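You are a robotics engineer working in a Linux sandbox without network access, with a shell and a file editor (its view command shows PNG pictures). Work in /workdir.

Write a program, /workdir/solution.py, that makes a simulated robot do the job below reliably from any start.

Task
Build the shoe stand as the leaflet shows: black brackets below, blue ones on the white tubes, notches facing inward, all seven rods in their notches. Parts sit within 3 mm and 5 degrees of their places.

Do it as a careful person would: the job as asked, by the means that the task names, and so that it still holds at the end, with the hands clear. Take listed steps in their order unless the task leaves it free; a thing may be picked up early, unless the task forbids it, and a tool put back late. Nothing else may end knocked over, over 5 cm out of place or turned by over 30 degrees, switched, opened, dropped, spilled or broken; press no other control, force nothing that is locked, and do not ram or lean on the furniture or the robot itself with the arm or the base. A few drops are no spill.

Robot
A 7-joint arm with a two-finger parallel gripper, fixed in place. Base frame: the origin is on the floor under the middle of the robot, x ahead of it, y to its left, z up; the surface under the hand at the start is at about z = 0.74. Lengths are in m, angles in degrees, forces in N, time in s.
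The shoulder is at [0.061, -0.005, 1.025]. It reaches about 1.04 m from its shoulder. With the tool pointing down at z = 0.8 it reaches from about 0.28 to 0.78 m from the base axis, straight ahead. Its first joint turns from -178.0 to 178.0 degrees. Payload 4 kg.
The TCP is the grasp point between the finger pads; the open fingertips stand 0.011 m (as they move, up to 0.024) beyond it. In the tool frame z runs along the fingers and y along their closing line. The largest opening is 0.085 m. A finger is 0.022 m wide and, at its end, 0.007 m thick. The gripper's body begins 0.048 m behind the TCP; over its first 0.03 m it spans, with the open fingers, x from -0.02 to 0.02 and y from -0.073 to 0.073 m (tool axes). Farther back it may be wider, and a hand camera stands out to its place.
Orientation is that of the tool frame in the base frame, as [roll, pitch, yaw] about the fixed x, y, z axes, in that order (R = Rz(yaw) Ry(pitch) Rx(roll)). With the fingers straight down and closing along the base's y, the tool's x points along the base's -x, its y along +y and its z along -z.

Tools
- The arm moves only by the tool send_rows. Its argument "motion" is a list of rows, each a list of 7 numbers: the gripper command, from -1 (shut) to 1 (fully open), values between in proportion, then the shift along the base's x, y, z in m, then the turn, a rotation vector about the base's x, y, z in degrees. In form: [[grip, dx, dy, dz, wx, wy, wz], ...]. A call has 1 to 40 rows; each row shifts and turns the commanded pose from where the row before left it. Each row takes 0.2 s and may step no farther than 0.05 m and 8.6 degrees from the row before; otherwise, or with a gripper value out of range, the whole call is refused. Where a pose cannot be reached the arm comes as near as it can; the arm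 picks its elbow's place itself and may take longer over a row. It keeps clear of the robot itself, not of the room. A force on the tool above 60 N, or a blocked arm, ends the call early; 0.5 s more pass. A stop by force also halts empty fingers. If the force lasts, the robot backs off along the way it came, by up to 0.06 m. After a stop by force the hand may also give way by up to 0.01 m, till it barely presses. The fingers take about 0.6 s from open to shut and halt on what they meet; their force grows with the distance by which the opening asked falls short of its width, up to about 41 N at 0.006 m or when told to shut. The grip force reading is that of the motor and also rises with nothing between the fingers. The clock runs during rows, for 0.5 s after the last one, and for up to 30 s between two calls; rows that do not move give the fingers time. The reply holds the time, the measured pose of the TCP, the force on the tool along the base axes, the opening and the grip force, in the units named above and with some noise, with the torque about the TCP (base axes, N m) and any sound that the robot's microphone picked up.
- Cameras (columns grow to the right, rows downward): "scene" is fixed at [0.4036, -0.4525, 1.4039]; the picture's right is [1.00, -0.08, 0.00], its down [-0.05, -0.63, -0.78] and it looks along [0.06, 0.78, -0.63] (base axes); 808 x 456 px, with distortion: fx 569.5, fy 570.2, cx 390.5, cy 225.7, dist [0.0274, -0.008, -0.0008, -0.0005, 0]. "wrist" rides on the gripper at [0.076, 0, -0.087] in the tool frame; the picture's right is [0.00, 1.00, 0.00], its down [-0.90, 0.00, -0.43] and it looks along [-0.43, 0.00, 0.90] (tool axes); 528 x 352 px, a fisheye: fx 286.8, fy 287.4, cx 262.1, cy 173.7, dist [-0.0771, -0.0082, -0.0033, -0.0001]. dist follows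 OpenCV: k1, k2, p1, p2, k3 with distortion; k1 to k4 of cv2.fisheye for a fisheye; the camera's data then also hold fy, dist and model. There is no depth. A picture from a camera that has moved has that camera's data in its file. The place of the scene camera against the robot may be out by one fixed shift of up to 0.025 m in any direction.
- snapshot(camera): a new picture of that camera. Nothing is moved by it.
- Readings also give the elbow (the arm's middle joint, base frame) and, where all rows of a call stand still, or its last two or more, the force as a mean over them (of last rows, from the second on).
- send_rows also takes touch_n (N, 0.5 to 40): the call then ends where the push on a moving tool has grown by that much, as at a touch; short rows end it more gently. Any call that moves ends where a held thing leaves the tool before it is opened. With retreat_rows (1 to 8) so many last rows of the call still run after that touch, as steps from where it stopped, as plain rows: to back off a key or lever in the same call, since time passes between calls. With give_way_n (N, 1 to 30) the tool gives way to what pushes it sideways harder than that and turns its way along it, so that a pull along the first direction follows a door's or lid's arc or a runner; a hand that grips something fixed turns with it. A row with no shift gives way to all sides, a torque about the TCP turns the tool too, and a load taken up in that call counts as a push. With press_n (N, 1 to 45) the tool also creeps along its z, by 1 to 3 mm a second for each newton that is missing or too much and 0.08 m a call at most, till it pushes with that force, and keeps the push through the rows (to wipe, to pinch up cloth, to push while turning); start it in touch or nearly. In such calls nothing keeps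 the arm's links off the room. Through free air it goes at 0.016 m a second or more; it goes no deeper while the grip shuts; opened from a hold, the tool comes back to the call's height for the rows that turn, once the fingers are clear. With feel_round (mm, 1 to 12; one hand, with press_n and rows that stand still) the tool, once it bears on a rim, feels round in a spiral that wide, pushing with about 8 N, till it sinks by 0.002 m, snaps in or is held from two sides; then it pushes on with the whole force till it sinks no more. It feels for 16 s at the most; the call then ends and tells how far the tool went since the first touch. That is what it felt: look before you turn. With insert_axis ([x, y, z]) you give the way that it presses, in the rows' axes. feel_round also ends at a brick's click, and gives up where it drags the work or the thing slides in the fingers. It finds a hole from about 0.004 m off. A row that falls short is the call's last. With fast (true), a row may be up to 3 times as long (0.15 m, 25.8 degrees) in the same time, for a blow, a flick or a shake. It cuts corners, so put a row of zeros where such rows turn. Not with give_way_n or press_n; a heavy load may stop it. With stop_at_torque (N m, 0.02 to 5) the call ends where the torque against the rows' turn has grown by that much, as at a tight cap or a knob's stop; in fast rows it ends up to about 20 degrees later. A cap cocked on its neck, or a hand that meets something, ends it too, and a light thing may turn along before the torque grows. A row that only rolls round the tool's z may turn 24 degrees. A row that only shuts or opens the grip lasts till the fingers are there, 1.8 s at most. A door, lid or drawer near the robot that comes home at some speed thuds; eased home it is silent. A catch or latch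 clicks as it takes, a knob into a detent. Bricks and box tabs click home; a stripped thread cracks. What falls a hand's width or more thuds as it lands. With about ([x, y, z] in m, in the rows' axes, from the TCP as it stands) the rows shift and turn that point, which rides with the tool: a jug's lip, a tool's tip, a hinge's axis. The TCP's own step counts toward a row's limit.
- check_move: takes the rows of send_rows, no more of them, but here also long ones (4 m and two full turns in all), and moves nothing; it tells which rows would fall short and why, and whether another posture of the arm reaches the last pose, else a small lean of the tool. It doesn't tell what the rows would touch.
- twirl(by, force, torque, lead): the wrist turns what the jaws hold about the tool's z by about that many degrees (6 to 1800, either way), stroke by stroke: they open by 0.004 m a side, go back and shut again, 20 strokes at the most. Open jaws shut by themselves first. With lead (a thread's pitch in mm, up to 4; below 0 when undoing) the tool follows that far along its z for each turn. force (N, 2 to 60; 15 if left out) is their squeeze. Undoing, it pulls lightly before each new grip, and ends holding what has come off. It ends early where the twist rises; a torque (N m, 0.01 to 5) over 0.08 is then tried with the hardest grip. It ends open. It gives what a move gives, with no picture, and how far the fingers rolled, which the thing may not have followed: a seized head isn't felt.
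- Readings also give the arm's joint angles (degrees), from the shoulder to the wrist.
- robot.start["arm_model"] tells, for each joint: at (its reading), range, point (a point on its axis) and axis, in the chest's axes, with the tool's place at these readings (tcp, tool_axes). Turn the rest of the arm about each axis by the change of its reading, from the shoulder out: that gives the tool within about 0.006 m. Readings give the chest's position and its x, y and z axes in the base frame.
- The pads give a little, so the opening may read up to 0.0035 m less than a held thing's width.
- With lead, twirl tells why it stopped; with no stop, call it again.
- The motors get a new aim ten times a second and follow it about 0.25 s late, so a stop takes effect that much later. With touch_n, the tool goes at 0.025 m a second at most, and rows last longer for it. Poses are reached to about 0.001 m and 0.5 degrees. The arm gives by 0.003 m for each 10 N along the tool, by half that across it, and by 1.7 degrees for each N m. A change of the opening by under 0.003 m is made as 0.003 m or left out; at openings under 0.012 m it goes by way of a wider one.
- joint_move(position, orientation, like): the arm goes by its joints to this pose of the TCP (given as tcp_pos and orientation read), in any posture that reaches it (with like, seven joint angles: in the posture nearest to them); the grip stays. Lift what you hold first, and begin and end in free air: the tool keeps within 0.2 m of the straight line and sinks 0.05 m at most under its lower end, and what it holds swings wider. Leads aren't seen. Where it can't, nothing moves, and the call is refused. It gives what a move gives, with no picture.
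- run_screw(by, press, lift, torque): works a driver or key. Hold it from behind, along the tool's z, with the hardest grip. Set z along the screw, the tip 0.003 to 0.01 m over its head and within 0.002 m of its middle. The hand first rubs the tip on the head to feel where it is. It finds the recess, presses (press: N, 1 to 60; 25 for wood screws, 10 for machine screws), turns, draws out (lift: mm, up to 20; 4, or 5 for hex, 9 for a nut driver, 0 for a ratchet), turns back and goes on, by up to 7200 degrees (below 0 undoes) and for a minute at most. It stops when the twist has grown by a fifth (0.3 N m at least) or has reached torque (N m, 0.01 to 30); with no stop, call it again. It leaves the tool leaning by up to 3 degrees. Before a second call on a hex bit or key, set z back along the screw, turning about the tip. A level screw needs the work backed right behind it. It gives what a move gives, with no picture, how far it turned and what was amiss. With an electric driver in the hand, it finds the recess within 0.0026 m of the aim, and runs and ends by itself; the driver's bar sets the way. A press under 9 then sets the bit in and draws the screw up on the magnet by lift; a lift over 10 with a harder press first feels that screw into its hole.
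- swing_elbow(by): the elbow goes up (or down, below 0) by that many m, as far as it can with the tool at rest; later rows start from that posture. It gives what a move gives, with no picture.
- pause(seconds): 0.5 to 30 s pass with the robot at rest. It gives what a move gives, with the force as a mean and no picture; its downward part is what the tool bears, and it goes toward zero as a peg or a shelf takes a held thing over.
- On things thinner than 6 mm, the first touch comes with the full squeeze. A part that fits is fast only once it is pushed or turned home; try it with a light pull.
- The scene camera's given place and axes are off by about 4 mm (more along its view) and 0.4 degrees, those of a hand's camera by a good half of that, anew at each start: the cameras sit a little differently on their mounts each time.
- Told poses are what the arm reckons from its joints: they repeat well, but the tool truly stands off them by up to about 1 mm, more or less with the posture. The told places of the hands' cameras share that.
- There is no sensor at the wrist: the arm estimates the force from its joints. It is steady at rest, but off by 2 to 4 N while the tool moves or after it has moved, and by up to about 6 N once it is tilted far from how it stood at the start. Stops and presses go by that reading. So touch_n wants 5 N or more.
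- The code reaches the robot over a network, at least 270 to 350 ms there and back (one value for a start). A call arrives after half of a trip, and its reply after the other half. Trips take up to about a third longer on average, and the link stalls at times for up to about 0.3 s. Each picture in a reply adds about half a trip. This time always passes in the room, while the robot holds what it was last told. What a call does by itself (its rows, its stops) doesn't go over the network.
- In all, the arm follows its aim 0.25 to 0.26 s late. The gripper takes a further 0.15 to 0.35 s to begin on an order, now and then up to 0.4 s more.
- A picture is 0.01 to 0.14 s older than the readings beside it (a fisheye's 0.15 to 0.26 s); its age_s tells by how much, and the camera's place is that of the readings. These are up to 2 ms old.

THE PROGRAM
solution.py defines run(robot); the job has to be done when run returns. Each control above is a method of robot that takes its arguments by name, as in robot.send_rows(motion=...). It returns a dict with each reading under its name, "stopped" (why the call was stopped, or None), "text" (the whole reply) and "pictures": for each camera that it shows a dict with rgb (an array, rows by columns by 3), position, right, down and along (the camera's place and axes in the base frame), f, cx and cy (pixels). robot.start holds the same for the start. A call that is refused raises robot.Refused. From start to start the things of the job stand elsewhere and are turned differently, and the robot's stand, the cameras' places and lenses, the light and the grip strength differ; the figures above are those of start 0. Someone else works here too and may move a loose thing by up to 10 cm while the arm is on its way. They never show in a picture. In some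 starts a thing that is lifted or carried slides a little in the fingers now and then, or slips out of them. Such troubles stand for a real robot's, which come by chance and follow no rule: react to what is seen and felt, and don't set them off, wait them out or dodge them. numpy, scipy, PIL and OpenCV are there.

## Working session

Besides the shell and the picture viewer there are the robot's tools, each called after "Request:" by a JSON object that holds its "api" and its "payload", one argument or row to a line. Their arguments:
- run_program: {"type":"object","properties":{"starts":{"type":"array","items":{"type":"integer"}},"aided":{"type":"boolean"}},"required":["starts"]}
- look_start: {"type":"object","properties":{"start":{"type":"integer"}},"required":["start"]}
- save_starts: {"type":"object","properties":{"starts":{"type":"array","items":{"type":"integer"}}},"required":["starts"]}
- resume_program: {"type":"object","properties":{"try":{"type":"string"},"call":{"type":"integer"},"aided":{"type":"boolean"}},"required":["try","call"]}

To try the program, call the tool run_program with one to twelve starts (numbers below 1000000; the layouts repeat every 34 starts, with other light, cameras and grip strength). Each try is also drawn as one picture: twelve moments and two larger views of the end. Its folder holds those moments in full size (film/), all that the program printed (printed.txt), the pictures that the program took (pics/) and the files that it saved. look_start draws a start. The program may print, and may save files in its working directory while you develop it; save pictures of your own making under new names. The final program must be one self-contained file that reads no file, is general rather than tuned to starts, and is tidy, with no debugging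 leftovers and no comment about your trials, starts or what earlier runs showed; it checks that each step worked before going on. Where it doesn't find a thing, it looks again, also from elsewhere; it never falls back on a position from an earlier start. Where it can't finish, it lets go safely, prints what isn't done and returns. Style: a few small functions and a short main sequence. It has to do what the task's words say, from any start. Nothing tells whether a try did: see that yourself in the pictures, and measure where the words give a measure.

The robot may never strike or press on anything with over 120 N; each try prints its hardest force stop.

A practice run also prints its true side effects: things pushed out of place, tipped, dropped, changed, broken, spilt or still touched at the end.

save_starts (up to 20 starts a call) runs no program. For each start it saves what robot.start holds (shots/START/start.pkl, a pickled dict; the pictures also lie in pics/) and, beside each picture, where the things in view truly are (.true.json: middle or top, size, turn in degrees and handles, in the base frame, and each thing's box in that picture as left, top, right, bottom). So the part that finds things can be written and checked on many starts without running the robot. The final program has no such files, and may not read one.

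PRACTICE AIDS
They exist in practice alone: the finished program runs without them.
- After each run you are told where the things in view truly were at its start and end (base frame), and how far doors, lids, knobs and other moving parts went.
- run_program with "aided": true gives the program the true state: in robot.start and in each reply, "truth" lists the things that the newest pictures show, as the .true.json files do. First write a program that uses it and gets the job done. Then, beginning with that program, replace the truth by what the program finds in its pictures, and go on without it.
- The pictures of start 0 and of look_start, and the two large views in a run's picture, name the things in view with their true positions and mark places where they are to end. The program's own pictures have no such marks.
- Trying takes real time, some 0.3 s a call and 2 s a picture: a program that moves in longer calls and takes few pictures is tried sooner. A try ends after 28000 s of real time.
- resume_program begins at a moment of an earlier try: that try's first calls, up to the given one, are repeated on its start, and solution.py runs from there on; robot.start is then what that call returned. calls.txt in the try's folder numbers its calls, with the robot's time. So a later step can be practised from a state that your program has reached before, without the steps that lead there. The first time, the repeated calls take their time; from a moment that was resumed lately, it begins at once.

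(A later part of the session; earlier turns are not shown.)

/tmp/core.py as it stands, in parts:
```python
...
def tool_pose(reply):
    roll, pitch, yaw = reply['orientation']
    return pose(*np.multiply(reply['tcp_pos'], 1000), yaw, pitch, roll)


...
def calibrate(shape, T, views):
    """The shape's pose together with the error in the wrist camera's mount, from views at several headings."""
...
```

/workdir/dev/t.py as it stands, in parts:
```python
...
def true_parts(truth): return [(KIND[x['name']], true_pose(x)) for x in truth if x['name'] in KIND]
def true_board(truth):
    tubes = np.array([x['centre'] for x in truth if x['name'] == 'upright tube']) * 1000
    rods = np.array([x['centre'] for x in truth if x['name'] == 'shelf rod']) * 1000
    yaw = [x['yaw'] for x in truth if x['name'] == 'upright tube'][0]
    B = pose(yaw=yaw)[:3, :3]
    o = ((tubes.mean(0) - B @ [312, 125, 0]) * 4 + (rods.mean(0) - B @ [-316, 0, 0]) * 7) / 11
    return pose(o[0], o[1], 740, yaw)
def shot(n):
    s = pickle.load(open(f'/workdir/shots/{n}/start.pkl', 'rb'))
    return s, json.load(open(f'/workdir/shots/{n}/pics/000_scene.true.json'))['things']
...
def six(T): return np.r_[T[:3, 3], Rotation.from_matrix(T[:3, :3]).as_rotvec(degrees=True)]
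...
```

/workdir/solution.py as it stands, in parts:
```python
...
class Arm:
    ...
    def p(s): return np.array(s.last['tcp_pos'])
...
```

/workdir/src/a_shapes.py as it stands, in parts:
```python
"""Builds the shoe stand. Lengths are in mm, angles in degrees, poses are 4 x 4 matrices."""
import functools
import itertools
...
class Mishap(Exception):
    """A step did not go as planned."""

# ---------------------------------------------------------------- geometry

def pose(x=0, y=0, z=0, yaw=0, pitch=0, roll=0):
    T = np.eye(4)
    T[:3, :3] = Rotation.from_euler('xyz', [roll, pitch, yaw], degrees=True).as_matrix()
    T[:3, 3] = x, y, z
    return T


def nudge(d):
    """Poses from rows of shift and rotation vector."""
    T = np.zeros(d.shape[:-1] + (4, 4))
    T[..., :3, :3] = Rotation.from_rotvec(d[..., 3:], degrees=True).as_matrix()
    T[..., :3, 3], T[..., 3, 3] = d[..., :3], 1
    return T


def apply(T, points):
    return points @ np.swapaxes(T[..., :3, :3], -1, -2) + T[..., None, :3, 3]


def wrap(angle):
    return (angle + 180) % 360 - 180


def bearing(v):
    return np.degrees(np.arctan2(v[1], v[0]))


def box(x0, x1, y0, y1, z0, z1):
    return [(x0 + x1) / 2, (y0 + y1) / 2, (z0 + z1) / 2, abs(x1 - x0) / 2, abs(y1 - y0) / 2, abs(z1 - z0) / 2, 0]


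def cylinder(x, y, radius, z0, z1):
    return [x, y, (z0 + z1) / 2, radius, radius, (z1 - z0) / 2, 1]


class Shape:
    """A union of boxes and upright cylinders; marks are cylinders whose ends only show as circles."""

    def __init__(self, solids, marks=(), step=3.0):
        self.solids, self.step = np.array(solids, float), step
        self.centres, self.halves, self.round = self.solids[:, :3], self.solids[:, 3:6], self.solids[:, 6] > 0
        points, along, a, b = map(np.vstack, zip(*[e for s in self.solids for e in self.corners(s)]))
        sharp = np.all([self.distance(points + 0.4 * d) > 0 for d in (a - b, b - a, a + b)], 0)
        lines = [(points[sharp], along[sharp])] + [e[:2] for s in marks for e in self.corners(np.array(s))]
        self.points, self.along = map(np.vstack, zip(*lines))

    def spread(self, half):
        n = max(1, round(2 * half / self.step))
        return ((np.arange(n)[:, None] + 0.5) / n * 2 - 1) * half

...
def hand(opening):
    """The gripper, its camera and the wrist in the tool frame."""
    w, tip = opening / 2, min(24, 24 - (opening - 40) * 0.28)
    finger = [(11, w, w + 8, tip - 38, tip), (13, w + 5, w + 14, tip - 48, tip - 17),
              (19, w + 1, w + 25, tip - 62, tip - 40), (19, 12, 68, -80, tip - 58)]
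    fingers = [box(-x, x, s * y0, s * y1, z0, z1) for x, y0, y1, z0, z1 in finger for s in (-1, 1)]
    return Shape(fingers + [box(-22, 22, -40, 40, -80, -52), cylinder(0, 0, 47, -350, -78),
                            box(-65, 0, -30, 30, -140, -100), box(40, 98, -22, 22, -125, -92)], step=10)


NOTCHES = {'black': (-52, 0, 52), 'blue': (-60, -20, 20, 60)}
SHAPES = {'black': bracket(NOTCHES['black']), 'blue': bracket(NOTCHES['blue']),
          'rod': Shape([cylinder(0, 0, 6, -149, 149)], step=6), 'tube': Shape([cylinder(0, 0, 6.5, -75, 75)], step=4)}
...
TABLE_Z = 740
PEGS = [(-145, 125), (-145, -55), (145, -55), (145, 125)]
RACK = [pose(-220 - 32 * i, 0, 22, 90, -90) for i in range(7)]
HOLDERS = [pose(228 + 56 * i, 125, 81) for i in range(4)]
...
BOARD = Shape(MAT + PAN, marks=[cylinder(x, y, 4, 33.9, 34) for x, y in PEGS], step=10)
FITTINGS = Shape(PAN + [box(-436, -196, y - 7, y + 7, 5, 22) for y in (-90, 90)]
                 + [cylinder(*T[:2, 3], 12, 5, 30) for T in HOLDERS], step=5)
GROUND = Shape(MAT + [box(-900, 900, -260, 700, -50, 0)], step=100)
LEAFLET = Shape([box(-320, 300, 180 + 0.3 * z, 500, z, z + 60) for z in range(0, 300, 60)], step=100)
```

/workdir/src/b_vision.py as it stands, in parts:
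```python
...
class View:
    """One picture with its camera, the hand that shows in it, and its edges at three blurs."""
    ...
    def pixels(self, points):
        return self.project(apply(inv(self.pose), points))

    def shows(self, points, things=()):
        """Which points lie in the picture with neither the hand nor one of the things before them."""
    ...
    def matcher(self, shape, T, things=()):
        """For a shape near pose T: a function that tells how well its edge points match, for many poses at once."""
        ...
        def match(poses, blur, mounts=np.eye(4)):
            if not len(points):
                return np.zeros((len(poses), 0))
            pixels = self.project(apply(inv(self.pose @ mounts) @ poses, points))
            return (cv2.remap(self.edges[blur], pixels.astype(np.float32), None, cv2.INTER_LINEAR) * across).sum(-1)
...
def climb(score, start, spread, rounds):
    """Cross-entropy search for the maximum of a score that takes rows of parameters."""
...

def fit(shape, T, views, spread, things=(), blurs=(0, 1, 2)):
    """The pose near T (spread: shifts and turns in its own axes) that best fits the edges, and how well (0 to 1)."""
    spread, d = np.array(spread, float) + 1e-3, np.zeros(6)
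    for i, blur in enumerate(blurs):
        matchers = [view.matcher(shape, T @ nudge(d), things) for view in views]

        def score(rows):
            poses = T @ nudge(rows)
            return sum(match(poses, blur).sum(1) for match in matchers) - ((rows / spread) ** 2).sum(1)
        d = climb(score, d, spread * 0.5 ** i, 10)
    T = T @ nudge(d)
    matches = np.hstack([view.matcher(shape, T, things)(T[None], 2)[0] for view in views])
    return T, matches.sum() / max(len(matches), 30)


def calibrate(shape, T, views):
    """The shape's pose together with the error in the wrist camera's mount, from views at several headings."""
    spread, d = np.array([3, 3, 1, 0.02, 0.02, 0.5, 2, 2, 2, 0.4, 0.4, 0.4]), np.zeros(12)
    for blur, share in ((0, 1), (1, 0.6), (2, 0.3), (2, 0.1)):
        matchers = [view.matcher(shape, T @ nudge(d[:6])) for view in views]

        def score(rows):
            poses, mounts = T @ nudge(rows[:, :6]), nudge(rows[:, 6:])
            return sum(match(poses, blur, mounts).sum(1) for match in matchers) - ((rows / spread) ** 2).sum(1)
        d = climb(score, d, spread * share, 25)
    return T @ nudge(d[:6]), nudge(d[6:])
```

```bash
cd /workdir && python - <<'EOF'
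s=open('src/a_shapes.py').read()
s=s.replace("box(-436, -196, y - 7, y + 7, 5, 22) for y in (-90, 90)","box(-436, -196, y - 7, y + 7, 5, 25) for y in (-100, 100)").replace("box(-22, 22, -40, 40, -80, -52)","box(-22, 22, -40, 40, -80, -56)")
s=s.replace('''        self.points, self.along = map(np.vstack, zip(*lines))
''','''        self.points, self.along = map(np.vstack, zip(*lines))
        ribs = [c + h * [np.cos(t), np.sin(t), 0] + self.spread(h[2]) * [0, 0, 1]
                for c, h in zip(self.centres[self.round], self.halves[self.round]) for t in np.arange(6) * np.pi / 3]
        self.skin = np.vstack([points[sharp], *ribs])
''')
s=s.replace('''def bearing(v):
    return np.degrees(np.arctan2(v[1], v[0]))
''','''def bearing(v):
    return np.degrees(np.arctan2(v[1], v[0]))


def angle(a, b):
    return np.degrees(np.arctan2(norm(np.cross(a, b)), np.dot(a, b)))


def raised(T, by):
    return pose(z=by) @ T


def frame(origin, z, x):
    """The pose with this z axis and an x axis as near as can be to the given one."""
    z = z / norm(z)
    y = np.cross(z, x) / norm(np.cross(z, x))
    return np.vstack([np.c_[np.cross(y, z), y, z, origin], [0, 0, 0, 1]])
''')
s=s.replace('''

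# ---------------------------------------------------------------- geometry
''','''

# ---------------------------------------------------------------- geometry

UP = np.array([0, 0, 1.0])

''')
s+='''
# The leaflet's steps, in order.
STEPS = ([('black', pose(-145, 35, 38)), ('black', pose(145, 35, 38, 180))]
         + [('rod', pose(0, 35 + y, 46, 180, -90)) for y in NOTCHES['black'][::-1]]
         + [('tube', pose(x, y, 115)) for x, y in PEGS]
         + [('blue', pose(-145, 35, 192)), ('blue', pose(145, 35, 192, 180))]
         + [('rod', pose(0, 35 + y, 200, 180, -90)) for y in NOTCHES['blue'][::-1]])
'''
open('src/a_shapes.py','w').write(s)

s=open('src/b_vision.py').read()
a=s.index('def fit('); b=s.index('def calibrate')
s=s[:a]+'''def fit(shape, T, views, spread, things=(), axes=None):
    """The pose near T that best fits the edges, and how well (0 to 1).

    spread gives the likely shifts and turns along the axes, which are the shape's own unless given."""
    axes = T if axes is None else axes
    spread, d, rest = np.array(spread, float) + 1e-3, np.zeros(6), inv(axes) @ T
    for blur in range(3):
        matchers = [view.matcher(shape, axes @ nudge(d) @ rest, things) for view in views]

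        def score(rows):
            poses = axes @ nudge(rows) @ rest
            return sum(match(poses, blur).sum(1) for match in matchers) - ((rows / spread) ** 2).sum(1)
        d = climb(score, d, spread * 0.5 ** blur, 10)
    T = axes @ nudge(d) @ rest
    matches = np.hstack([view.matcher(shape, T, things)(T[None], 2)[0] for view in views])
    return T, matches.sum() / max(len(matches), 30)


'''+s[b:]
s+='''

def sample(image, pixels):
    """An image's values at any array of pixels; zero outside."""
    flat = pixels.reshape(-1, 2).astype(np.float32)
    rows = np.resize(flat, (len(flat) // 1000 + 1, 1000, 2))
    values = cv2.remap(image, rows, None, cv2.INTER_LINEAR).reshape(-1, *image.shape[2:])
    return values[:len(flat)].reshape(pixels.shape[:-1] + image.shape[2:])


def spot_board(view):
    """The board's rough pose and how sure it is, from the green mat around the grey pan."""
    cell, origin = 8, np.array([-400, -900, TABLE_Z + 8])
    grid = origin + cell * np.dstack([*np.meshgrid(np.arange(220), np.arange(240)), np.zeros((240, 220))])
    shown = view.shows(grid.reshape(-1, 3)).reshape(grid.shape[:2])
    green = sample(view.image, view.pixels(grid)) @ np.float32([-1, 2, -1])
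    green = np.clip(green - np.median(green[shown]), -0.1, 0.3) * shown
    patch = cell * np.dstack([*np.meshgrid(np.arange(-62, 63), np.arange(-62, 63)), np.zeros((125, 125))])
    best = 0, None
    for yaw in range(-180, 180, 3):
        x, y, _ = np.moveaxis(apply(pose(yaw=-yaw), patch), -1, 0)
        used = (abs(x) < 460) & (abs(y) < 195)
        mat = (abs(x) < 445) & (abs(y) < 165) & ((abs(x) > 170) | (abs(y - 35) > 115))
        mat = mat * np.where((x < -200) | (x > 215) & (y < 50), 0.6, 1)
        template = ((mat - mat[used].mean()) * used).astype(np.float32)
        scores = cv2.filter2D(green.astype(np.float32), -1, template / (template ** 2).sum(), borderType=cv2.BORDER_CONSTANT)
        scores[grid[..., :2] @ pose(yaw=yaw)[:2, 1] < 0] = 0
        at = np.unravel_index(scores.argmax(), scores.shape)
        if scores[at] > best[0]:
            best = scores[at], pose(*grid[at][:2], TABLE_Z, yaw)
    return best[::-1]


def cue(view, kind, board, things):
    """Per pixel: how much it looks like a part of this kind, and whether no known thing accounts for it."""
    on_mat = apply(board, np.array([[x, y, 6] for x in range(-190, 200, 20) for y in (-150, -120, -95)]))
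    red, green, blue = np.moveaxis(view.image - np.median(sample(view.image, view.pixels(on_mat)), 0), -1, 0)
    is_blue = np.clip((blue - red - 0.2) / 0.2, 0, 1)
    if kind == 'blue':
        value = is_blue
    elif kind == 'black':
        value = np.clip(-green / 0.3, 0, 1) * np.clip((red - green) / 0.15, 0, 1) * (1 - is_blue)
    else:
        ridge = cv2.morphologyEx(view.image.min(2), cv2.MORPH_TOPHAT, cv2.getStructuringElement(cv2.MORPH_ELLIPSE, (15, 15)))
        value = np.clip(ridge / 0.3, 0, 1) * np.clip(red / 0.4, 0, 1)
    free = np.zeros(value.shape, np.uint8)
    cv2.circle(free, (free.shape[1] // 2, free.shape[0] // 2), free.shape[1] // 2 - 8, 1, -1)
    for shape, T in [view.hand, *things]:
        for solid in shape.solids:
            for piece in slices(solid):
                hull = cv2.convexHull(view.pixels(apply(T, piece)).round().astype(np.int32))
                cv2.fillConvexPoly(free, hull, 0)
    free = cv2.erode(free, np.ones((3, 3)))
    return cv2.GaussianBlur(np.dstack([value * free, free]).astype(np.float32), (0, 0), 4 if kind in NOTCHES else 1.5)


def slices(solid):
    """Corner points of short pieces of a solid, which stay nearly convex in a fisheye picture."""
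    t = np.arange(8) * np.pi / 4
    ring = np.c_[np.cos(t), np.sin(t)] if solid[6] else np.array([[1, 1], [1, -1], [-1, 1], [-1, -1]])
    unit = np.array([[*xy, z] for xy in ring for z in (-1, 1)], float)
    axis = 2 if solid[6] else solid[3:6].argmax()
    n, along = int(solid[3 + axis] / 25) + 1, np.eye(3)[axis]
    return [solid[:3] + solid[3:6] * (unit * (1 - along) + along * (unit + 2 * i + 1 - n) / n) for i in range(n)]


def streaks(kind, views, board, things):
    """Middles and directions of lines in space along which the views show something like this kind, best first."""
    cues, random = [cue(view, kind, board, things) for view in views], np.random.default_rng(0)
    half = np.abs(SHAPES[kind].skin).max()
    steps = np.r_[np.linspace(-half + 4, half - 4, 24), -half - 14, -half - 7, half + 7, half + 14][:, None]

    def evidence(points):
        value, weight = np.moveaxis(sum(sample(c, view.pixels(points)) for c, view in zip(cues, views)), -1, 0)
        return value, weight

    def score(rows):
        along = (rows[:, 3:] / norm(rows[:, 3:], axis=1, keepdims=True))[:, None]
        points = rows[:, None, :3] + steps * along
        value, weight = evidence(points)
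        share = (value + 0.1) / (weight + 0.7) * (points[..., 2] > TABLE_Z)
        return share[:, :24].mean(1) - 0.15 * share[:, 24:].mean(1)

    cloud = apply(board, np.mgrid[-560:600:6, -220:300:6, 6:230:6].reshape(3, -1).T + random.uniform(-3, 3, 3))
    value, weight = evidence(cloud)
    cloud = cloud[np.argsort(-value / (weight + 1))[:3000]]
    for _ in range(8):
        a, b = cloud[random.integers(len(cloud) ** random.uniform(0.7, 1, (2, 60000)))]
        length = norm(a - b, axis=1, keepdims=True)
        slack = (2 * half - length) * random.uniform(-0.5, 0.5, length.shape)
        along = (b - a) / (length + 1e-9)
        rows = np.c_[(a + b) / 2 + slack * along, along][abs(length[:, 0] - 1.3 * half) < 0.7 * half][:4000]
        if not len(rows):
            return
        best = climb(score, rows[score(rows).argmax()], [6, 6, 6, 0.04, 0.04, 0.04], 15)
        middle, along = best[:3], best[3:] / norm(best[3:])
        yield middle, along
        nearest = middle + np.clip((cloud - middle) @ along, -half, half)[:, None] * along
        cloud = cloud[norm(cloud - nearest, axis=1) > (25 if kind in NOTCHES else 10)]
'''
open('src/b_vision.py','w').write(s)
EOF
cat > dev/t6.py <<'EOF'
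from t import *
for n in range(34):
    s, tr = shot(n); B = true_board(tr); out = []
    for cam in ('scene', 'wrist'):
        v = View(s['pictures'][cam], s); t = time.time()
        T, q = spot_board(v); F, q2 = fit(BOARD, T, [v], [10, 10, 8, .3, .3, 1.5])
        out.append(f'{six(inv(B) @ T)[[0,1,5]]} {q:.2f} {six(inv(B) @ F)[[0,1,2,5]]} {q2:.2f}')
    print(n, ' | '.join(out))
print(time.time() - t)
EOF
cd dev && python t6.py
```

```text
0 [-9.9 17.2  0. ] 0.12 [-1.3 11.7 13.1  0. ] 0.38 | [-4.3  0.3  0. ] 0.11 [ 2.  -2.2 -2.3 -0.1] 0.40
1 [5. 8. 0.] 0.13 [-2.6  4.  10.3  0.5] 0.38 | [5. 0. 0.] 0.14 [ 0.7 -0.9  2.  -0.1] 0.42
2 [-17.4   0.2   0. ] 0.13 [-4.  -7.2 13.7 -0.3] 0.39 | [5.2 0.2 0. ] 0.11 [ 0.7 -2.3 -1.9  0. ] 0.47
3 [-26.9  11.6   0. ] 0.13 [-3.5  6.7 11.5  0. ] 0.41 | [-4.3  0.3  0. ] 0.13 [ 0.3  0.4 -1.7 -0.2] 0.34
4 [20.3 10.7  0. ] 0.13 [32.9 -3.3 22.9  0.4] 0.31 | [1253.5 -113.8 -153. ] 0.07 [1257.  -111.6   -2.5 -153. ] 0.16
5 [-13.6  -5.5   0. ] 0.13 [ 0.7 -9.9  9.7 -0. ] 0.38 | [-2.3 -5.5  0. ] 0.14 [-1.7 -6.5  2.2  0.1] 0.39
6 [-1.4 11.6  0. ] 0.11 [11.3  8.4 14.   0.1] 0.37 | [-1.4  0.3  0. ] 0.10 [ 0.6 -1.   2.8 -0.3] 0.41
7 [-4.2 16.3  0. ] 0.15 [-11.8  14.5  -0.5  -0.2] 0.39 | [ 1.5 -0.7  0. ] 0.10 [-1.5 -1.6  4.1  0. ] 0.42
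8 [-22.1   0.3   0. ] 0.13 [-13.7  -1.3  -2.   -0.1] 0.34 | [0.5 0.3 0. ] 0.11 [ 3.7 -2.  -5.2 -0.2] 0.40
9 [-10.8  11.6   0. ] 0.14 [ 2.9  4.2 11.1  0.2] 0.36 | [0.5 0.3 0. ] 0.13 [-1.1 -3.5  1.6 -0.2] 0.39
10 [-15.  24.   0.] 0.13 [-2.6 16.8 11.5 -0.1] 0.39 | [1. 0. 0.] 0.13 [-0.7 -2.6 -0.3  0. ] 0.39
11 [-17.4  11.5   0. ] 0.13 [-6.4 14.5  1.2 -0.7] 0.32 | [  95.7 -531.5    3. ] 0.11 [  74.7 -521.    -6.3    3. ] 0.05
12 [-7.  10.6  0. ] 0.13 [-4.   3.3 19.4  0.1] 0.36 | [  43.9 -402.3   -6. ] 0.09 [  23.1 -376.4   14.4   -6.6] 0.09
13 [26.9 21.9  0. ] 0.13 [ 6.7  8.4 19.9  0.1] 0.36 | [ 4.3 -0.7  0. ] 0.07 [ 1.4 -0.9 -3.2 -0.1] 0.43
14 [7. 8. 0.] 0.12 [-5.1  3.3 16.1  0.1] 0.41 | [-1.  0.  0.] 0.08 [-0.3 -0.3 -0.6 -0.1] 0.37
15 [-5.2 17.2  0. ] 0.14 [-8.9 12.4 14.5  0.3] 0.40 | [-5.2  5.9 -3. ] 0.07 [-1.7 -2.1 -0.7 -0.2] 0.34
16 [-16.5   5.9   0. ] 0.14 [-11.1  -2.8  17.3   0.3] 0.42 | [0.5 0.3 0. ] 0.11 [ 1.2 -0.8  0.7 -0.1] 0.42
17 [-44.8   6.8   0. ] 0.14 [-12.   -3.5  22.5   0.2] 0.40 | [6.2 1.2 0. ] 0.08 [ 1.3  0.5 -5.1  0. ] 0.36
18 [-6.1  6.9  0. ] 0.14 [ 3.8  4.9  9.5 -0.1] 0.38 | [-0.5  1.2  0. ] 0.14 [ 2.5 -0.4 -3.6 -0.3] 0.39
19 [-17.4   6.9   0. ] 0.13 [-7.9  0.9 10.6 -0.1] 0.40 | [-0.5  1.2  0. ] 0.12 [ 1.2 -0.3 -5.  -0. ] 0.36
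20 [ 4.3 -0.7  0. ] 0.14 [-5.2 -4.5 -6.2  0.1] 0.41 | [598.3 -96.9 -24. ] 0.06 [593.5 -91.2  -6.3 -22.9] 0.03
21 [9.9 6.8 0. ] 0.12 [13.1  0.3  7.2 -0.1] 0.35 | [-7.   1.1  0. ] 0.13 [-3.5  0.7  2.2 -0.1] 0.40
22 [15.6  1.1  0. ] 0.13 [18.2 -5.1  9.5 -0.1] 0.40 | [  94.8 -530.6    6. ] 0.10 [  87.5 -541.7   -5.4    5.8] 0.05
23 [-13.6  -0.6   0. ] 0.12 [-1.5 -8.8 13.1  0.3] 0.36 | [ 116.5 -379.6   -3. ] 0.10 [  98.6 -352.6    6.1   -0.9] 0.10
24 [9. 8. 0.] 0.11 [ 2.5  6.1 17.1 -0. ] 0.39 | [1. 0. 0.] 0.14 [ 1.2 -5.1 -1.4 -0.2] 0.36
25 [-17.  16.   0.] 0.13 [-3.3 12.5  9.1 -0.2] 0.36 | [-1. -8.  0.] 0.13 [-2.3 -3.9  0.2  0.2] 0.44
26 [-9.  8.  0.] 0.13 [ 2.2  6.2 15.5 -0.2] 0.37 | [-1.  0.  0.] 0.14 [ 0.9 -1.4 -2.2  0.1] 0.39
27 [18.4  5.   0. ] 0.14 [16.4 -1.9 12.8 -0.2] 0.40 | [ 1.5 -0.7  0. ] 0.09 [ 0.  -1.6 -1.6 -0.3] 0.49
28 [23.1  6.8  0. ] 0.11 [ 3.9 -1.5 19.3 -0.1] 0.39 | [ 0.5 -4.5  0. ] 0.11 [ 1.4 -3.8  0.8 -0. ] 0.41
29 [32.6  5.   0. ] 0.12 [ 8.6  1.6 13.   0.2] 0.38 | [ 4.3 10.6 -3. ] 0.07 [ 0.7 -0.7  0.9 -0.1] 0.43
30 [-28.8  -4.4   0. ] 0.13 [ -2.  -12.3  21.2   0.3] 0.39 | [-0.5  1.2  0. ] 0.12 [-0.4  0.2  1.5  0. ] 0.43
31 [-29.7   6.    0. ] 0.13 [-8.4 -0.9 16.8  0.1] 0.35 | [-1.4  0.3  0. ] 0.14 [ 0.  -1.3 -3.6 -0.1] 0.38
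32 [39.2  5.   0. ] 0.12 [ 7.  -2.6 21.2  0.1] 0.37 | [-11.7  -0.6   0. ] 0.12 [-5.7 -1.  -1.4 -0. ] 0.38
33 [-29.7  12.4   0. ] 0.12 [-6.5  8.7  9.6 -0.3] 0.36 | [-1.4 -4.6  0. ] 0.11 [-1.4 -1.5 -0.7 -0.1] 0.39
0.7501392364501953
```

```bash
cd /workdir && cat > src/c_arm.py <<'EOF'


# ---------------------------------------------------------------- the arm

SHOULDER = np.array([60, 0, 1025.0])
UPPER_ARM, FOREARM, WRIST_TO_TCP = 420.8, 314.3, 309.5
DOWN = pose(roll=180)


def tool(x, y, z, heading, lean):
    """A tool pose: the camera is on the heading's side, and the fingers lean that way from straight down."""
    return pose(x, y, z, heading, -lean) @ DOWN


def posture(T):
    """Joint angles for a tool pose with the elbow up, and the room left to the limits (below 0: out of reach)."""
    wrist = T[:3, 3] - WRIST_TO_TCP * T[:3, 2] - SHOULDER
    d = norm(wrist)
    bend = np.arccos(np.clip((d * d - UPPER_ARM ** 2 - FOREARM ** 2) / (2 * UPPER_ARM * FOREARM), -1, 1))
    q1, q4 = bearing(wrist), np.degrees(bend)
    q2 = np.degrees(np.arccos(wrist[2] / d)) - bearing([UPPER_ARM + FOREARM * np.cos(bend), FOREARM * np.sin(bend)])
    R = pose(yaw=q1, pitch=q2 + q4)[:3, :3].T @ T[:3, :3]
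    q5, q6, q7 = -bearing(R[:, 2]), np.degrees(np.arccos(np.clip(R[2, 2], -1, 1))), -bearing([R[2, 0], -R[2, 1]])
    room = min((722 - d) / 50, (d - 255) / 50, (165 - abs(q7)) / 30, (114 - q6) / 15, (q6 - 5) / 15, (165 - abs(q5)) / 30)
    return [q1, q2, 0, q4, q5, q6, q7], room


def within_reach(T):
    """The pose, moved toward or away from the robot as little as the arm needs."""
    outward = np.append((T[:3, 3] - SHOULDER)[:2], 0)
    options = (pose(*(by * outward / norm(outward))) @ T for by in sorted(range(-160, 161, 20), key=abs))
    return next((option for option in options if posture(option)[1] > 0), T)


def glide(A, B, step=40):
    """Poses from A (left out) to B along a straight line, turning the way round that the last joint allows."""
    def numbers(T):
        axis, q = np.cross(-UP, T[:3, 2]), posture(T)[0]
        swing = axis / (norm(axis) + 1e-12) * angle(-UP, T[:3, 2])
        heading = bearing(Rotation.from_rotvec(-swing, degrees=True).apply(T[:3, 0]))
        return np.r_[T[:3, 3], swing, q[0] + q[6] + wrap(heading - q[0] - q[6])]
    a, b = numbers(A), numbers(B)
    n = int(max(norm((b - a)[:3]) / step, (norm((b - a)[3:6]) + abs((b - a)[6])) / 8)) + 1
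    return [nudge(c[:6]) @ pose(yaw=c[6]) @ DOWN for c in np.linspace(a, b, n + 1)[1:]]


class Arm:
    def __init__(self, robot):
        self.robot, self.readings, self.mount, self.opening = robot, robot.start, np.eye(4), 85

    @property
    def pose(self):
        return tool_pose(self.readings)

    @property
    def width(self):
        return self.readings['width'] * 1000

    def look(self, camera='wrist'):
        data = self.robot.snapshot(camera=camera)['pictures'][camera]
        return View(data, self.readings, self.mount if camera == 'wrist' else np.eye(4))

    def send(self, poses, **options):
        """Runs through the poses; tells why the arm stopped early, if it did."""
        rows = [[self.opening / 42.5 - 1, *(B - A)[:3, 3] / 1000,
                 *Rotation.from_matrix(B[:3, :3] @ A[:3, :3].T).as_rotvec(degrees=True)]
                for A, B in zip([self.pose, *poses], poses)]
        for i in range(0, len(rows), 40):
            self.readings = self.robot.send_rows(motion=np.array(rows[i:i + 40]).tolist(), **options)
            if self.readings['stopped']:
                return self.readings['stopped']

    def move(self, *corners, step=40):
        """Goes by straight lines through free air, resting at each corner."""
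        stopped = self.send([T for A, B in zip([self.pose, *corners], corners) for T in glide(A, B, step) + [B]])
        if stopped or norm((self.pose - corners[-1])[:3, 3]) > 8:
            raise Mishap(stopped or 'the arm fell short')

    def feel_down(self, T):
        """Goes gently to the pose or to the first touch; tells how far above the pose it ended."""
        self.send(glide(self.pose, T, 4), touch_n=8)
        return self.pose[2, 3] - T[2, 3]

    def jaws(self, opening):
        self.opening = opening
        self.send([self.pose])

    def raise_elbow(self):
        if abs(self.readings['joint angles'][2]) > 30:
            self.readings = self.robot.joint_move(position=self.readings['tcp_pos'], orientation=self.readings['orientation'],
                                                  like=[float(q) for q in posture(self.pose)[0]])
EOF
cat > src/d_job.py <<'EOF'


# ---------------------------------------------------------------- the parts and how to hold them

KIT = {'black': 2, 'blue': 2, 'rod': 7, 'tube': 4}
SURE = {'black': 0.3, 'blue': 0.3, 'rod': 0.2, 'tube': 0.2}
Grip = collections.namedtuple('Grip', 'cost tool opening width')


def bracket_grips():
    for side, lean, y in itertools.product((90, -90), (20, 10, 0, -10, -20, 35), (0, -30, 30)):
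        yield Grip(abs(lean - 20) / 15 + abs(y) / 8, tool(0, y, 12, side, lean), 33, 21)
    for turn, y, flip in itertools.product((0, 180), (-90, 90), (0, 180)):
        yield Grip(12, pose(yaw=turn) @ tool(0, y, 17.5, 0, 60) @ pose(-11, 0, -24, flip), 34, 23)


def rod_grips():
    for lean, depth, z, opening in itertools.product((20, 0), (13, 19, 22), (0, -30, 30, -70, 70), (24, 18)):
        if depth < 22 or lean:
            yield Grip((20 - lean) / 20 + (depth - 13) / 5 + abs(z) / 12 + (24 - opening) / 6,
                       pose(z=z, pitch=90) @ tool(0, 0, 0, 0, lean) @ pose(z=-depth), opening, 12)


def tube_grips():
    for z, opening in itertools.product((60, 30), (30, 20)):
        cost = (60 - z) / 8 + (30 - opening) / 10
        for lean, depth in ((20, 0), (35, 0), (0, -10), (50, 15), (-50, 15), (60, 23), (-60, 23), (75, 21), (-75, 21)):
            yield Grip(cost + abs(lean - 20) / 10, tool(0, 0, z, 0, lean) @ pose(z=-depth), opening, 13)


GRIPS = {kind: sorted(grips(), key=lambda grip: grip.cost) for kind, grips in
         {'black': bracket_grips, 'blue': bracket_grips, 'rod': rod_grips, 'tube': tube_grips}.items()}


def alike(kind, T):
    """The poses in which a part looks and fits the same, each with a cost for using it."""
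    if kind in NOTCHES:
        return [(0, T)]
    if abs(T[2, 2]) > 0.95:
        return [(0, frame(T[:3, 3], T[:3, 2] * T[2, 2], pose(yaw=yaw)[:3, 0])) for yaw in range(0, 360, 30)]
    return [(abs(wrap(2 * spin)) / 20, frame(T[:3, 3], T[:3, 2] * end, UP) @ pose(yaw=spin))
            for end in (1, -1) for spin in (0, -20, 20, 180)]


def offset(kind, A, B):
    """Distance and angle between two poses of a part."""
    turn = angle(A[:3, 2], B[:3, 2])
    turn = max(turn, angle(A[:3, 0], B[:3, 0])) if kind in NOTCHES else min(turn, 180 - turn)
    return norm((A - B)[:3, 3]), turn


class Part:
    def __init__(self, kind, T):
        self.kind, self.shape, self.pose = kind, SHAPES[kind], T

    def sits_at(self, T):
        distance, turn = offset(self.kind, self.pose, T)
        return distance < 3 and turn < 4


# ---------------------------------------------------------------- what is where, and the ways between

class Bench:
    """The board and the parts as they were last seen."""

    def __init__(self, board):
        self.board, self.parts = board, []

    def things(self, but=None):
        return [(FITTINGS, self.board)] + [(part.shape, part.pose) for part in self.parts if part is not but]

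    def at(self, kind, T):
        return next((part for part in self.parts if part.kind == kind and part.sits_at(T)), None)

    def undone(self):
        return [(kind, self.board @ T) for kind, T in STEPS if not self.at(kind, self.board @ T)]

    def loose(self, kind):
        placed = [self.at(k, self.board @ T) for k, T in STEPS]
        return [part for part in self.parts if part.kind == kind and part not in placed]

    def gap(self, shape, poses, but=None):
        """The least distance (20 at most) between a shape in any of these poses and everything else."""
        cloud, gaps = np.vstack([apply(T, s.skin) for s, T in self.things(but)]), [20]
        low, high = shape.skin.min(0) - 20, shape.skin.max(0) + 20
        for T in poses:
            points, skin = apply(inv(T), cloud), apply(inv(self.board) @ T, shape.skin)
            near = points[np.all((points > low) & (points < high), 1)]
            gaps += [shape.distance(near).min(initial=20), LEAFLET.distance(skin[skin[:, 1] > 160]).min(initial=20),
                     GROUND.distance(skin[skin[:, 2] < 30]).min(initial=20)]
        return min(gaps)

    def route(self, A, B, opening, part=None, held=None):
        """Corners of the lowest clear way from tool pose A to B; held is the pose of a carried part in the hand."""
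        def gap(poses):
            load = self.gap(part.shape, [T @ held for T in poses], part) if part else 20
            return min(load, self.gap(hand(opening), poses, part))
        need = min(15, gap([A, B]) - 2)
        for z in max(A[2, 3], B[2, 3]) + np.arange(0, 301, 25):
            corners = [within_reach(raised(T, z - T[2, 3])) for T in (A, B)] + [B]
            poses = [T for a, b in zip([A, *corners], corners) for T in glide(a, b, 25)]
            if min(posture(T)[1] for T in poses) > min(-0.15, posture(A)[1]) - 0.01 and gap(poses) > need:
                return corners

    def ease(self, T, opening, part):
        """How well the hand can come straight down to this pose; -inf where it can't."""
        room = min(posture(T)[1], posture(raised(T, 55))[1])
        if room < 0 or T[2, 2] > -0.2:
            return -np.inf
        gap = self.gap(hand(opening), [raised(T, z) for z in (0, 12, 25, 40, 55, 80, 110)], part)
        return -np.inf if gap < -1 else min(gap, 4) + 3 * min(room, 0.7) + 0.1 * posture(T)[1] - abs(posture(T)[0][6]) / 100

    def plan(self, part, goal):
        """The best grip that serves both where the part is and at the goal, with its poses there; or None."""
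        best, plan = -np.inf, None
        for grip in GRIPS[part.kind]:
            if 6.5 - grip.cost < best:
                break
            value, ends = 0, []
            for T in (part.pose, goal):
                options = [(self.ease(S @ grip.tool, grip.opening, part) - cost, S) for cost, S in alike(part.kind, T)]
                ease, S = max(options, key=lambda option: option[0])
                value, ends = value + ease / 2, ends + [S]
                if value == -np.inf:
                    break
            if value - grip.cost > best:
                best, plan = value - grip.cost, (grip, *ends)
        return plan

    def rests(self, part):
        """Free places where a part can be set down, nearest first."""
        if part.kind in NOTCHES:
            spots = [pose(x, -45, 34, yaw) for x in range(215, 430, 30) for yaw in (0, 180)]
            spots += [pose(x, -125, 34, yaw) for x in range(-80, 330, 80) for yaw in (90, -90)]
            spots = [T for T in spots if self.gap(part.shape, [raised(self.board @ T, 20)], part) > 19]
        else:
            spots = [T for T in (RACK if part.kind == 'rod' else HOLDERS)
                     if self.gap(part.shape, [raised(self.board @ T, 40)], part) > 5
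                     and not any(offset(p.kind, p.pose, self.board @ T)[0] < 20 for p in self.parts if p is not part)]
        return sorted([self.board @ T for T in spots], key=lambda T: offset(part.kind, part.pose, T)[0])

    def refit(self, part, views, spread=2):
        """Updates a part's pose from the views; tells whether it is there."""
        if part.kind in NOTCHES:
            fits = [fit(part.shape, part.pose @ pose(yaw=yaw), views, np.multiply(spread, [1, 1, 0.5, 0.4, 0.4, 0.4]), self.things(part))
                    for yaw in (0, 180)]
        else:
            fits = [fit(part.shape, part.pose, views, np.multiply(spread, [0.7, 0.7, 1, 0.3, 0.3, 0]), self.things(part))]
        T, quality = max(fits, key=lambda found: found[1])
        if quality > SURE[part.kind]:
            part.pose = T
        return quality > SURE[part.kind]

    def find(self, kind, views):
        """Looks for one more part of this kind anywhere on the table; tells whether it found one."""
        found = []
        for middle, along in streaks(kind, views, self.board, self.things()):
            near = sorted(views, key=lambda view: -view.shows(middle + np.outer([-60, 0, 60], along)).sum()
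                          + norm(view.pose[:3, 3] - middle) / 200)[:4]
            T = frame(middle, along, UP + 1e-3)
            if kind in NOTCHES:
                starts = [T @ pose(yaw=spin) @ pose(roll=end) for spin in (0, 90, 180, 270) for end in (90, -90)]
                fits = [fit(SHAPES[kind], S, near, [5, 6, 5, 2, 3, 2], self.things()) for S in starts]
            else:
                fits = [fit(SHAPES[kind], T, near, [3, 2, 8, 1, 1.5, 0], self.things())]
            found.append(max(fits, key=lambda f: f[1]))
            if found[-1][1] > 1.25 * SURE[kind]:
                break
        T, quality = max(found, key=lambda f: f[1], default=(None, 0))
        if quality > SURE[kind]:
            self.parts.append(Part(kind, T))
        return quality > SURE[kind]

    def take_stock(self, views):
        """Checks the known parts, then the rack and holders, then searches; tells whether the kit is complete."""
        for kind, T in [('rod', T) for T in RACK] + [('tube', T) for T in HOLDERS]:
            if sum(part.kind == kind for part in self.parts) < KIT[kind] and not self.at(kind, self.board @ T):
                self.parts.append(Part(kind, self.board @ T))
        self.parts = [part for part in self.parts if self.refit(part, views)]
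        for kind, count in KIT.items():
            while sum(part.kind == kind for part in self.parts) < count and self.find(kind, views):
                pass
        return len(self.parts) == len(STEPS)


# ---------------------------------------------------------------- the work

def travel(arm, bench, goal, part=None, held=None):
    corners = bench.route(arm.pose, goal, round(max(arm.opening, arm.width)), part, held)
    if not corners:
        raise Mishap('there is no clear way')
    arm.move(*corners)


def look_from(arm, board, x, y, z, heading=90):
    """A picture from high over a point of the board."""
    goal = within_reach(board @ tool(x, y, z, heading, 22))
    arm.move(goal)
    arm.raise_elbow()
    return arm.look()


def find_board(arm):
    """The board's exact pose; the wrist camera is calibrated on it."""
    arm.move(within_reach(raised(arm.pose, max(0, TABLE_Z + 300 - arm.pose[2, 3]))))
    for azimuth in (None, 0, 40, -40, 20, -20):
        if azimuth is not None:
            look_from(arm, pose(z=TABLE_Z, yaw=azimuth), 430, 0, 320, 0)
        view = arm.look('scene' if azimuth is None else 'wrist')
        board, quality = fit(BOARD, spot_board(view)[0], [view], [10, 10, 8, 0.3, 0.3, 1.5])
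        if quality < 0.22:
            continue
        views = [look_from(arm, pose(*board[:2, 3], TABLE_Z, bearing(board[:, 0])), 0, 0, 300)]
        board, quality = fit(BOARD, spot_board(views[0])[0], views, [6, 6, 1, 0, 0, 1.5])
        if quality > 0.25:
            board = pose(*board[:2, 3], TABLE_Z, bearing(board[:, 0]))
            views += [look_from(arm, board, *spot) for spot in ((0, 30, 215, 0), (0, 0, 215, 90), (0, 30, 215, 180))]
            board, arm.mount = calibrate(BOARD, board, views)
            return board
    raise Mishap('the board was not found')


def survey(arm, bench):
    """Looks over the whole table, from further places while a part is missing."""
    arm.move(within_reach(raised(arm.pose, max(0, TABLE_Z + 280 - arm.pose[2, 3]))))
    arm.jaws(85)
    views = []
    for spots in (((-340, -60), (-170, -130), (0, -20), (170, -130), (290, -20), (400, -110)),
                  ((450, 20), (180, 60), (0, -150), (-180, 50), (-450, -120))):
        views += [look_from(arm, bench.board, x, y, 280) for x, y in spots]
        if bench.take_stock(views):
            return


def pick(arm, bench, part, grip):
    """Looks at the part twice on the way down, grips it and lifts it."""
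    arm.opening = grip.opening
    travel(arm, bench, within_reach(raised(part.pose @ grip.tool, 120)))
    arm.raise_elbow()
    views, planned = [arm.look()], part.pose
    arm.move(raised(part.pose @ grip.tool, 55))
    views.append(arm.look())
    if not (bench.refit(part, views) and bench.refit(part, views[1:], 0.5)) or offset(part.kind, part.pose, planned) > (6, 0):
        raise Mishap(f'the {part.kind} is not where it was')
    if offset(part.kind, part.pose, planned)[1] > 10:
        raise Mishap(f'the {part.kind} is turned')
    T = part.pose @ grip.tool
    arm.move(raised(T, 50))
    if arm.feel_down(T) > 5:
        raise Mishap('the fingers met something')
    arm.jaws(0)
    if abs(arm.width - grip.width) > 3.5:
        raise Mishap(f'the fingers missed the {part.kind}')
    held = inv(arm.pose) @ part.pose
    arm.move(raised(arm.pose, 55), step=15)
    return held


def in_hand(arm, bench, part, held):
    """The part's pose in the hand as the camera shows it now."""
    if arm.width < 6:
        raise Mishap(f'the {part.kind} slipped out')
    view = arm.look()
    fits = [fit(part.shape, arm.pose @ held, [view], np.multiply(k, [1, 0.3, 1, 0.15, 0.7, 0.15]), axes=arm.pose) for k in (1.5, 4)]
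    T, quality = max(fits, key=lambda found: found[1])
    return inv(arm.pose) @ T if quality > SURE[part.kind] and part.kind != 'rod' else held


def place(arm, bench, part, held, grip, goal):
    """Lowers the held part till it is seated, lets go and looks at it."""
    travel(arm, bench, raised(goal @ inv(held), 42), part, held)
    for _ in range(3):
        held = in_hand(arm, bench, part, held)
        T = goal @ inv(held)
        arm.move(raised(T, 38))
        if arm.feel_down(raised(T, -8)) < 12:
            break
        arm.send([arm.pose] * 5, press_n=12, feel_round=5, insert_axis=[0, 0, -1])
        if arm.feel_down(raised(T, -8)) < 12:
            break
        arm.move(raised(arm.pose, T[2, 3] + 42 - arm.pose[2, 3]), step=15)
    else:
        raise Mishap(f'the {part.kind} would not go in')
    arm.jaws(grip.opening)
    part.pose = goal
    arm.move(raised(arm.pose, 55), step=20)
    views = [arm.look()]
    arm.move(within_reach(raised(arm.pose, 65)))
    if not bench.refit(part, views + [arm.look()], 1):
        raise Mishap(f'the {part.kind} is not where it was put')


def transfer(arm, bench, part, goal):
    """Moves a part to the goal; tells whether there was a grip for that."""
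    plan = bench.plan(part, goal)
    if plan:
        grip, part.pose, goal = plan
        place(arm, bench, part, pick(arm, bench, part, grip), grip, goal)
    return plan is not None


def advance(arm, bench, kind, goal):
    """Brings a loose part of this kind to the goal, or else to a place from which it can get there."""
    parts = sorted(bench.loose(kind), key=lambda part: np.dot(offset(kind, part.pose, goal), [1, kind in NOTCHES]))
    if any(transfer(arm, bench, part, goal) for part in parts):
        return
    for part in parts:
        for rest in bench.rests(part):
            lying, part.pose = part.pose, rest
            onward, part.pose = bench.plan(part, goal), lying
            if onward and transfer(arm, bench, part, rest):
                return
    raise Mishap(f'no {kind} is within reach')


def let_go(arm):
    arm.jaws(min(85, arm.width + 14))
    arm.send(glide(arm.pose, within_reach(raised(arm.pose, 60)), 20))


def run(robot):
    arm = Arm(robot)
    bench = Bench(find_board(arm))
    survey(arm, bench)
    for _ in range(len(STEPS) + 10):
        if not bench.undone():
            break
        try:
            advance(arm, bench, *bench.undone()[0])
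        except Mishap as mishap:
            print(mishap)
            let_go(arm)
            survey(arm, bench)
    survey(arm, bench)
    print('Not done:', [kind for kind, _ in bench.undone()])
EOF
sed -i 's/^import functools/import collections\nimport functools/' src/a_shapes.py
cat > dev/tail.py <<'EOF'


# ======================= dev harness (not part of the final program) =======================
import pickle as _pk, time as _time, traceback as _tb
_out = open('log.txt', 'w')
_st = {'board': np.eye(4), 'calls': [], 'arm': None, 'bench': None}
np.set_printoptions(precision=1, suppress=True, linewidth=200)
def _log(*a): print(f"[{len(_st['calls'])} t{_st.get('t', 0):.0f} c{_time.process_time():.0f}]", *a, file=_out, flush=True)
def _six(T): return np.r_[T[:3, 3], Rotation.from_matrix(T[:3, :3]).as_rotvec(degrees=True)]
def _loc(T, kind=None):
    L = inv(_st['board']) @ T
    if kind in ('rod', 'tube'): return f'{L[:3, 3]} ax{np.array([bearing(L[:, 2]), angle(L[:3, 2], UP)])}'
    return f'{L[:3, 3]} rpy{Rotation.from_matrix(L[:3, :3]).as_euler("xyz", degrees=True)}'
class _Proxy:
    def __init__(s, robot): s._r = robot; s.start = robot.start; s.Refused = robot.Refused
    def __getattr__(s, name):
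        def call(**kw):
            r = getattr(s._r, name)(**kw)
            _st['calls'].append((name, kw, r)); _st['t'] = r.get('time_s', _st.get('t', 0))
            if r.get('truth') is not None: _st['truth'] = r['truth']
            if name == 'joint_move': _log('joint_move', r['joint angles'])
            if name == 'send_rows' and (r['stopped'] or len(kw) > 1 or 'reach' in r['text']):
                extra = [l for l in r['text'].split('\n') if l.split(':')[0] not in ('time_s', 'tcp_pos', 'orientation', 'ft_force', 'wrist_torque', 'width', 'grasp_force', 'joint angles', 'elbow', 'chest position', 'chest axes', "joints allow a turn about the tool's z of")]
                _log('   rows', len(kw['motion']), [k for k in kw if k != 'motion'], (inv(_st['board']) @ tool_pose(r))[:3, 3], 'F', r['ft_force'], 'w', r['width'], ' '.join(extra)[:230].replace('the force on the tool changed by as much as was asked', 'touch'))
            return r
        return call
_fit = fit
def fit(shape, T, views, spread, things=(), axes=None):
    F, q = _fit(shape, T, views, spread, things, axes)
    kind = next((k for k, s in SHAPES.items() if s is shape), 'board')
    A = T if axes is None else axes
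    _log('      fit', kind, len(views), 'v', _loc(F, kind), 'moved', _six(inv(A) @ F @ inv(T) @ A), f'q {q:.2f}', 'HAND' if axes is not None else '')
    return F, q
def _trace(name, before=None, after=None):
    f = globals()[name]
    def g(*a, **k):
        _log(name, before(*a, **k) if before else '')
        try: r = f(*a, **k)
        except Mishap as e:
            _log('MISHAP in', name, e); raise
        if after: _log(name, '->', after(r, *a, **k))
        return r
    globals()[name] = g
def _board(r, arm):
    _st['board'] = r; return f'{_six(r)} mount {_six(arm.mount).round(2).tolist()}'
def _stock(r, arm, bench):
    _st['bench'] = bench; return f'{len(bench.parts)} parts, undone {len(bench.undone())}' + ''.join(f'\n     {p.kind} {_loc(p.pose, p.kind)}' for k in KIT for p in bench.loose(k))
_trace('find_board', None, _board)
_trace('survey', None, _stock)
_trace('pick', lambda arm, bench, part, grip: f'{part.kind} {_loc(part.pose, part.kind)} cost {grip.cost:.1f} tool {_loc(part.pose @ grip.tool)}')
_trace('place', lambda arm, bench, part, held, grip, goal: f'{part.kind} {_loc(goal, part.kind)} w {arm.width:.1f} tool {_loc(goal @ inv(held))}')
_run = run
def run(robot):
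    try: _run(_Proxy(robot))
    except Exception:
        _log(_tb.format_exc()); print(_tb.format_exc()[-600:])
    _log('END'); _pk.dump((robot.start, _st['calls']), open('calls.pkl', 'wb'))
EOF
cat > dev/build.sh <<'EOF'
#!/bin/bash
cd /workdir
if [ "$1" = final ]; then cat src/?_*.py > solution.py; else cat src/?_*.py dev/tail.py $1 > solution.py; fi
python -c "import ast;ast.parse(open('solution.py').read())" && wc -l solution.py
EOF
chmod +x dev/build.sh
cat > dev/t7.py <<'EOF'
from t import *
# planning only, on true layouts
for n in map(int, sys.argv[1:]):
    s, tr = shot(n); B = true_board(tr); bench = Bench(B)
    bench.parts = [Part(k, T) for k, T in true_parts(tr) if k in NOTCHES] + [Part('rod', B @ T) for T in RACK] + [Part('tube', B @ T) for T in HOLDERS]
    cur = B @ tool(400, -110, 280, 90, 22); t = time.time(); out = []
    while bench.undone():
        kind, goal = bench.undone()[0]
        parts = sorted(bench.loose(kind), key=lambda part: np.dot(offset(kind, part.pose, goal), [1, kind in NOTCHES]))
        for part in parts:
            plan = bench.plan(part, goal)
            if plan: break
        else: out.append('NOPLAN'); parts[0].pose = goal; continue
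        grip, part.pose, goal = plan
        A, Z = part.pose @ grip.tool, goal @ grip.tool
        r1 = bench.route(cur, within_reach(raised(A, 120)), grip.opening)
        r2 = bench.route(raised(A, 55), raised(Z, 42), grip.width, part, inv(grip.tool))
        h = lambda T: round(bearing((inv(B) @ T)[:, 0]))
        out.append(f"{kind[:3]} c{grip.cost:.1f} h{h(A)}>{h(Z)} z{round(r1[0][2,3]-740) if r1 else 'NONE'},{round(r2[0][2,3]-740) if r2 else 'NONE'}")
        part.pose = goal; cur = within_reach(raised(Z, 120))
    print(n, round(time.time() - t), ' | '.join(out))
EOF
cd dev && python t7.py 0 1 2 5
```

```text
0 3 bla c0.0 h90>90 z280,101 | bla c0.0 h90>90 z170,101 | rod c1.0 h90>0 z170,101 | rod c1.0 h90>0 z179,101 | rod c1.0 h90>0 z179,101 | tub c0.0 h75>105 z261,217 | tub c0.0 h75>105 z295,217 | tub c0.0 h45>75 z295,217 | tub c0.0 h45>75 z295,217 | blu c0.0 h90>90 z295,246 | blu c0.0 h90>90 z324,246 | rod c1.0 h90>0 z324,255 | rod c1.0 h90>0 z333,255 | rod c1.0 h90>0 z333,255 | rod c1.0 h90>0 z333,280
1 3 bla c0.7 h90>90 z280,101 | bla c0.7 h90>90 z170,101 | rod c1.0 h90>180 z170,101 | rod c1.0 h90>180 z179,101 | rod c1.0 h90>180 z179,101 | tub c0.0 h60>120 z261,217 | tub c0.0 h60>120 z295,217 | tub c0.0 h60>60 z295,217 | tub c0.0 h60>90 z295,217 | blu c0.0 h90>90 z295,246 | blu c0.0 h82>90 z324,246 | rod c1.0 h90>180 z324,255 | rod c1.0 h90>180 z333,255 | rod c1.0 h90>180 z333,255 | rod c1.0 h90>180 z333,280
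2 3 bla c0.7 h90>90 z280,101 | bla c0.7 h90>90 z170,101 | rod c1.0 h90>180 z170,101 | rod c1.0 h90>180 z179,101 | rod c1.0 h90>180 z179,101 | tub c0.0 h75>105 z261,217 | tub c0.0 h75>105 z295,217 | tub c0.0 h75>75 z295,217 | tub c0.0 h75>75 z295,217 | blu c0.0 h90>90 z295,246 | blu c0.0 h-100>90 z324,271 | rod c1.2 h90>180 z324,285 | rod c1.2 h90>180 z338,260 | rod c1.2 h90>180 z338,260 | rod c0.0 h90>180 z338,279
5 3 bla c0.7 h90>90 z280,101 | bla c0.7 h90>90 z170,101 | rod c1.0 h90>180 z170,101 | rod c1.0 h90>180 z179,101 | rod c1.0 h90>180 z179,101 | tub c0.0 h75>105 z261,217 | tub c0.0 h75>135 z295,217 | tub c0.0 h75>105 z295,217 | tub c0.0 h75>105 z295,217 | blu c0.7 h90>90 z295,246 | blu c0.7 h76>90 z324,246 | rod c1.2 h90>180 z324,285 | rod c1.2 h90>180 z338,260 | rod c1.2 h90>180 z338,260 | rod c0.0 h90>180 z338,279
```

```bash
cd /workdir && dev/build.sh
```

```text
867 solution.py
```

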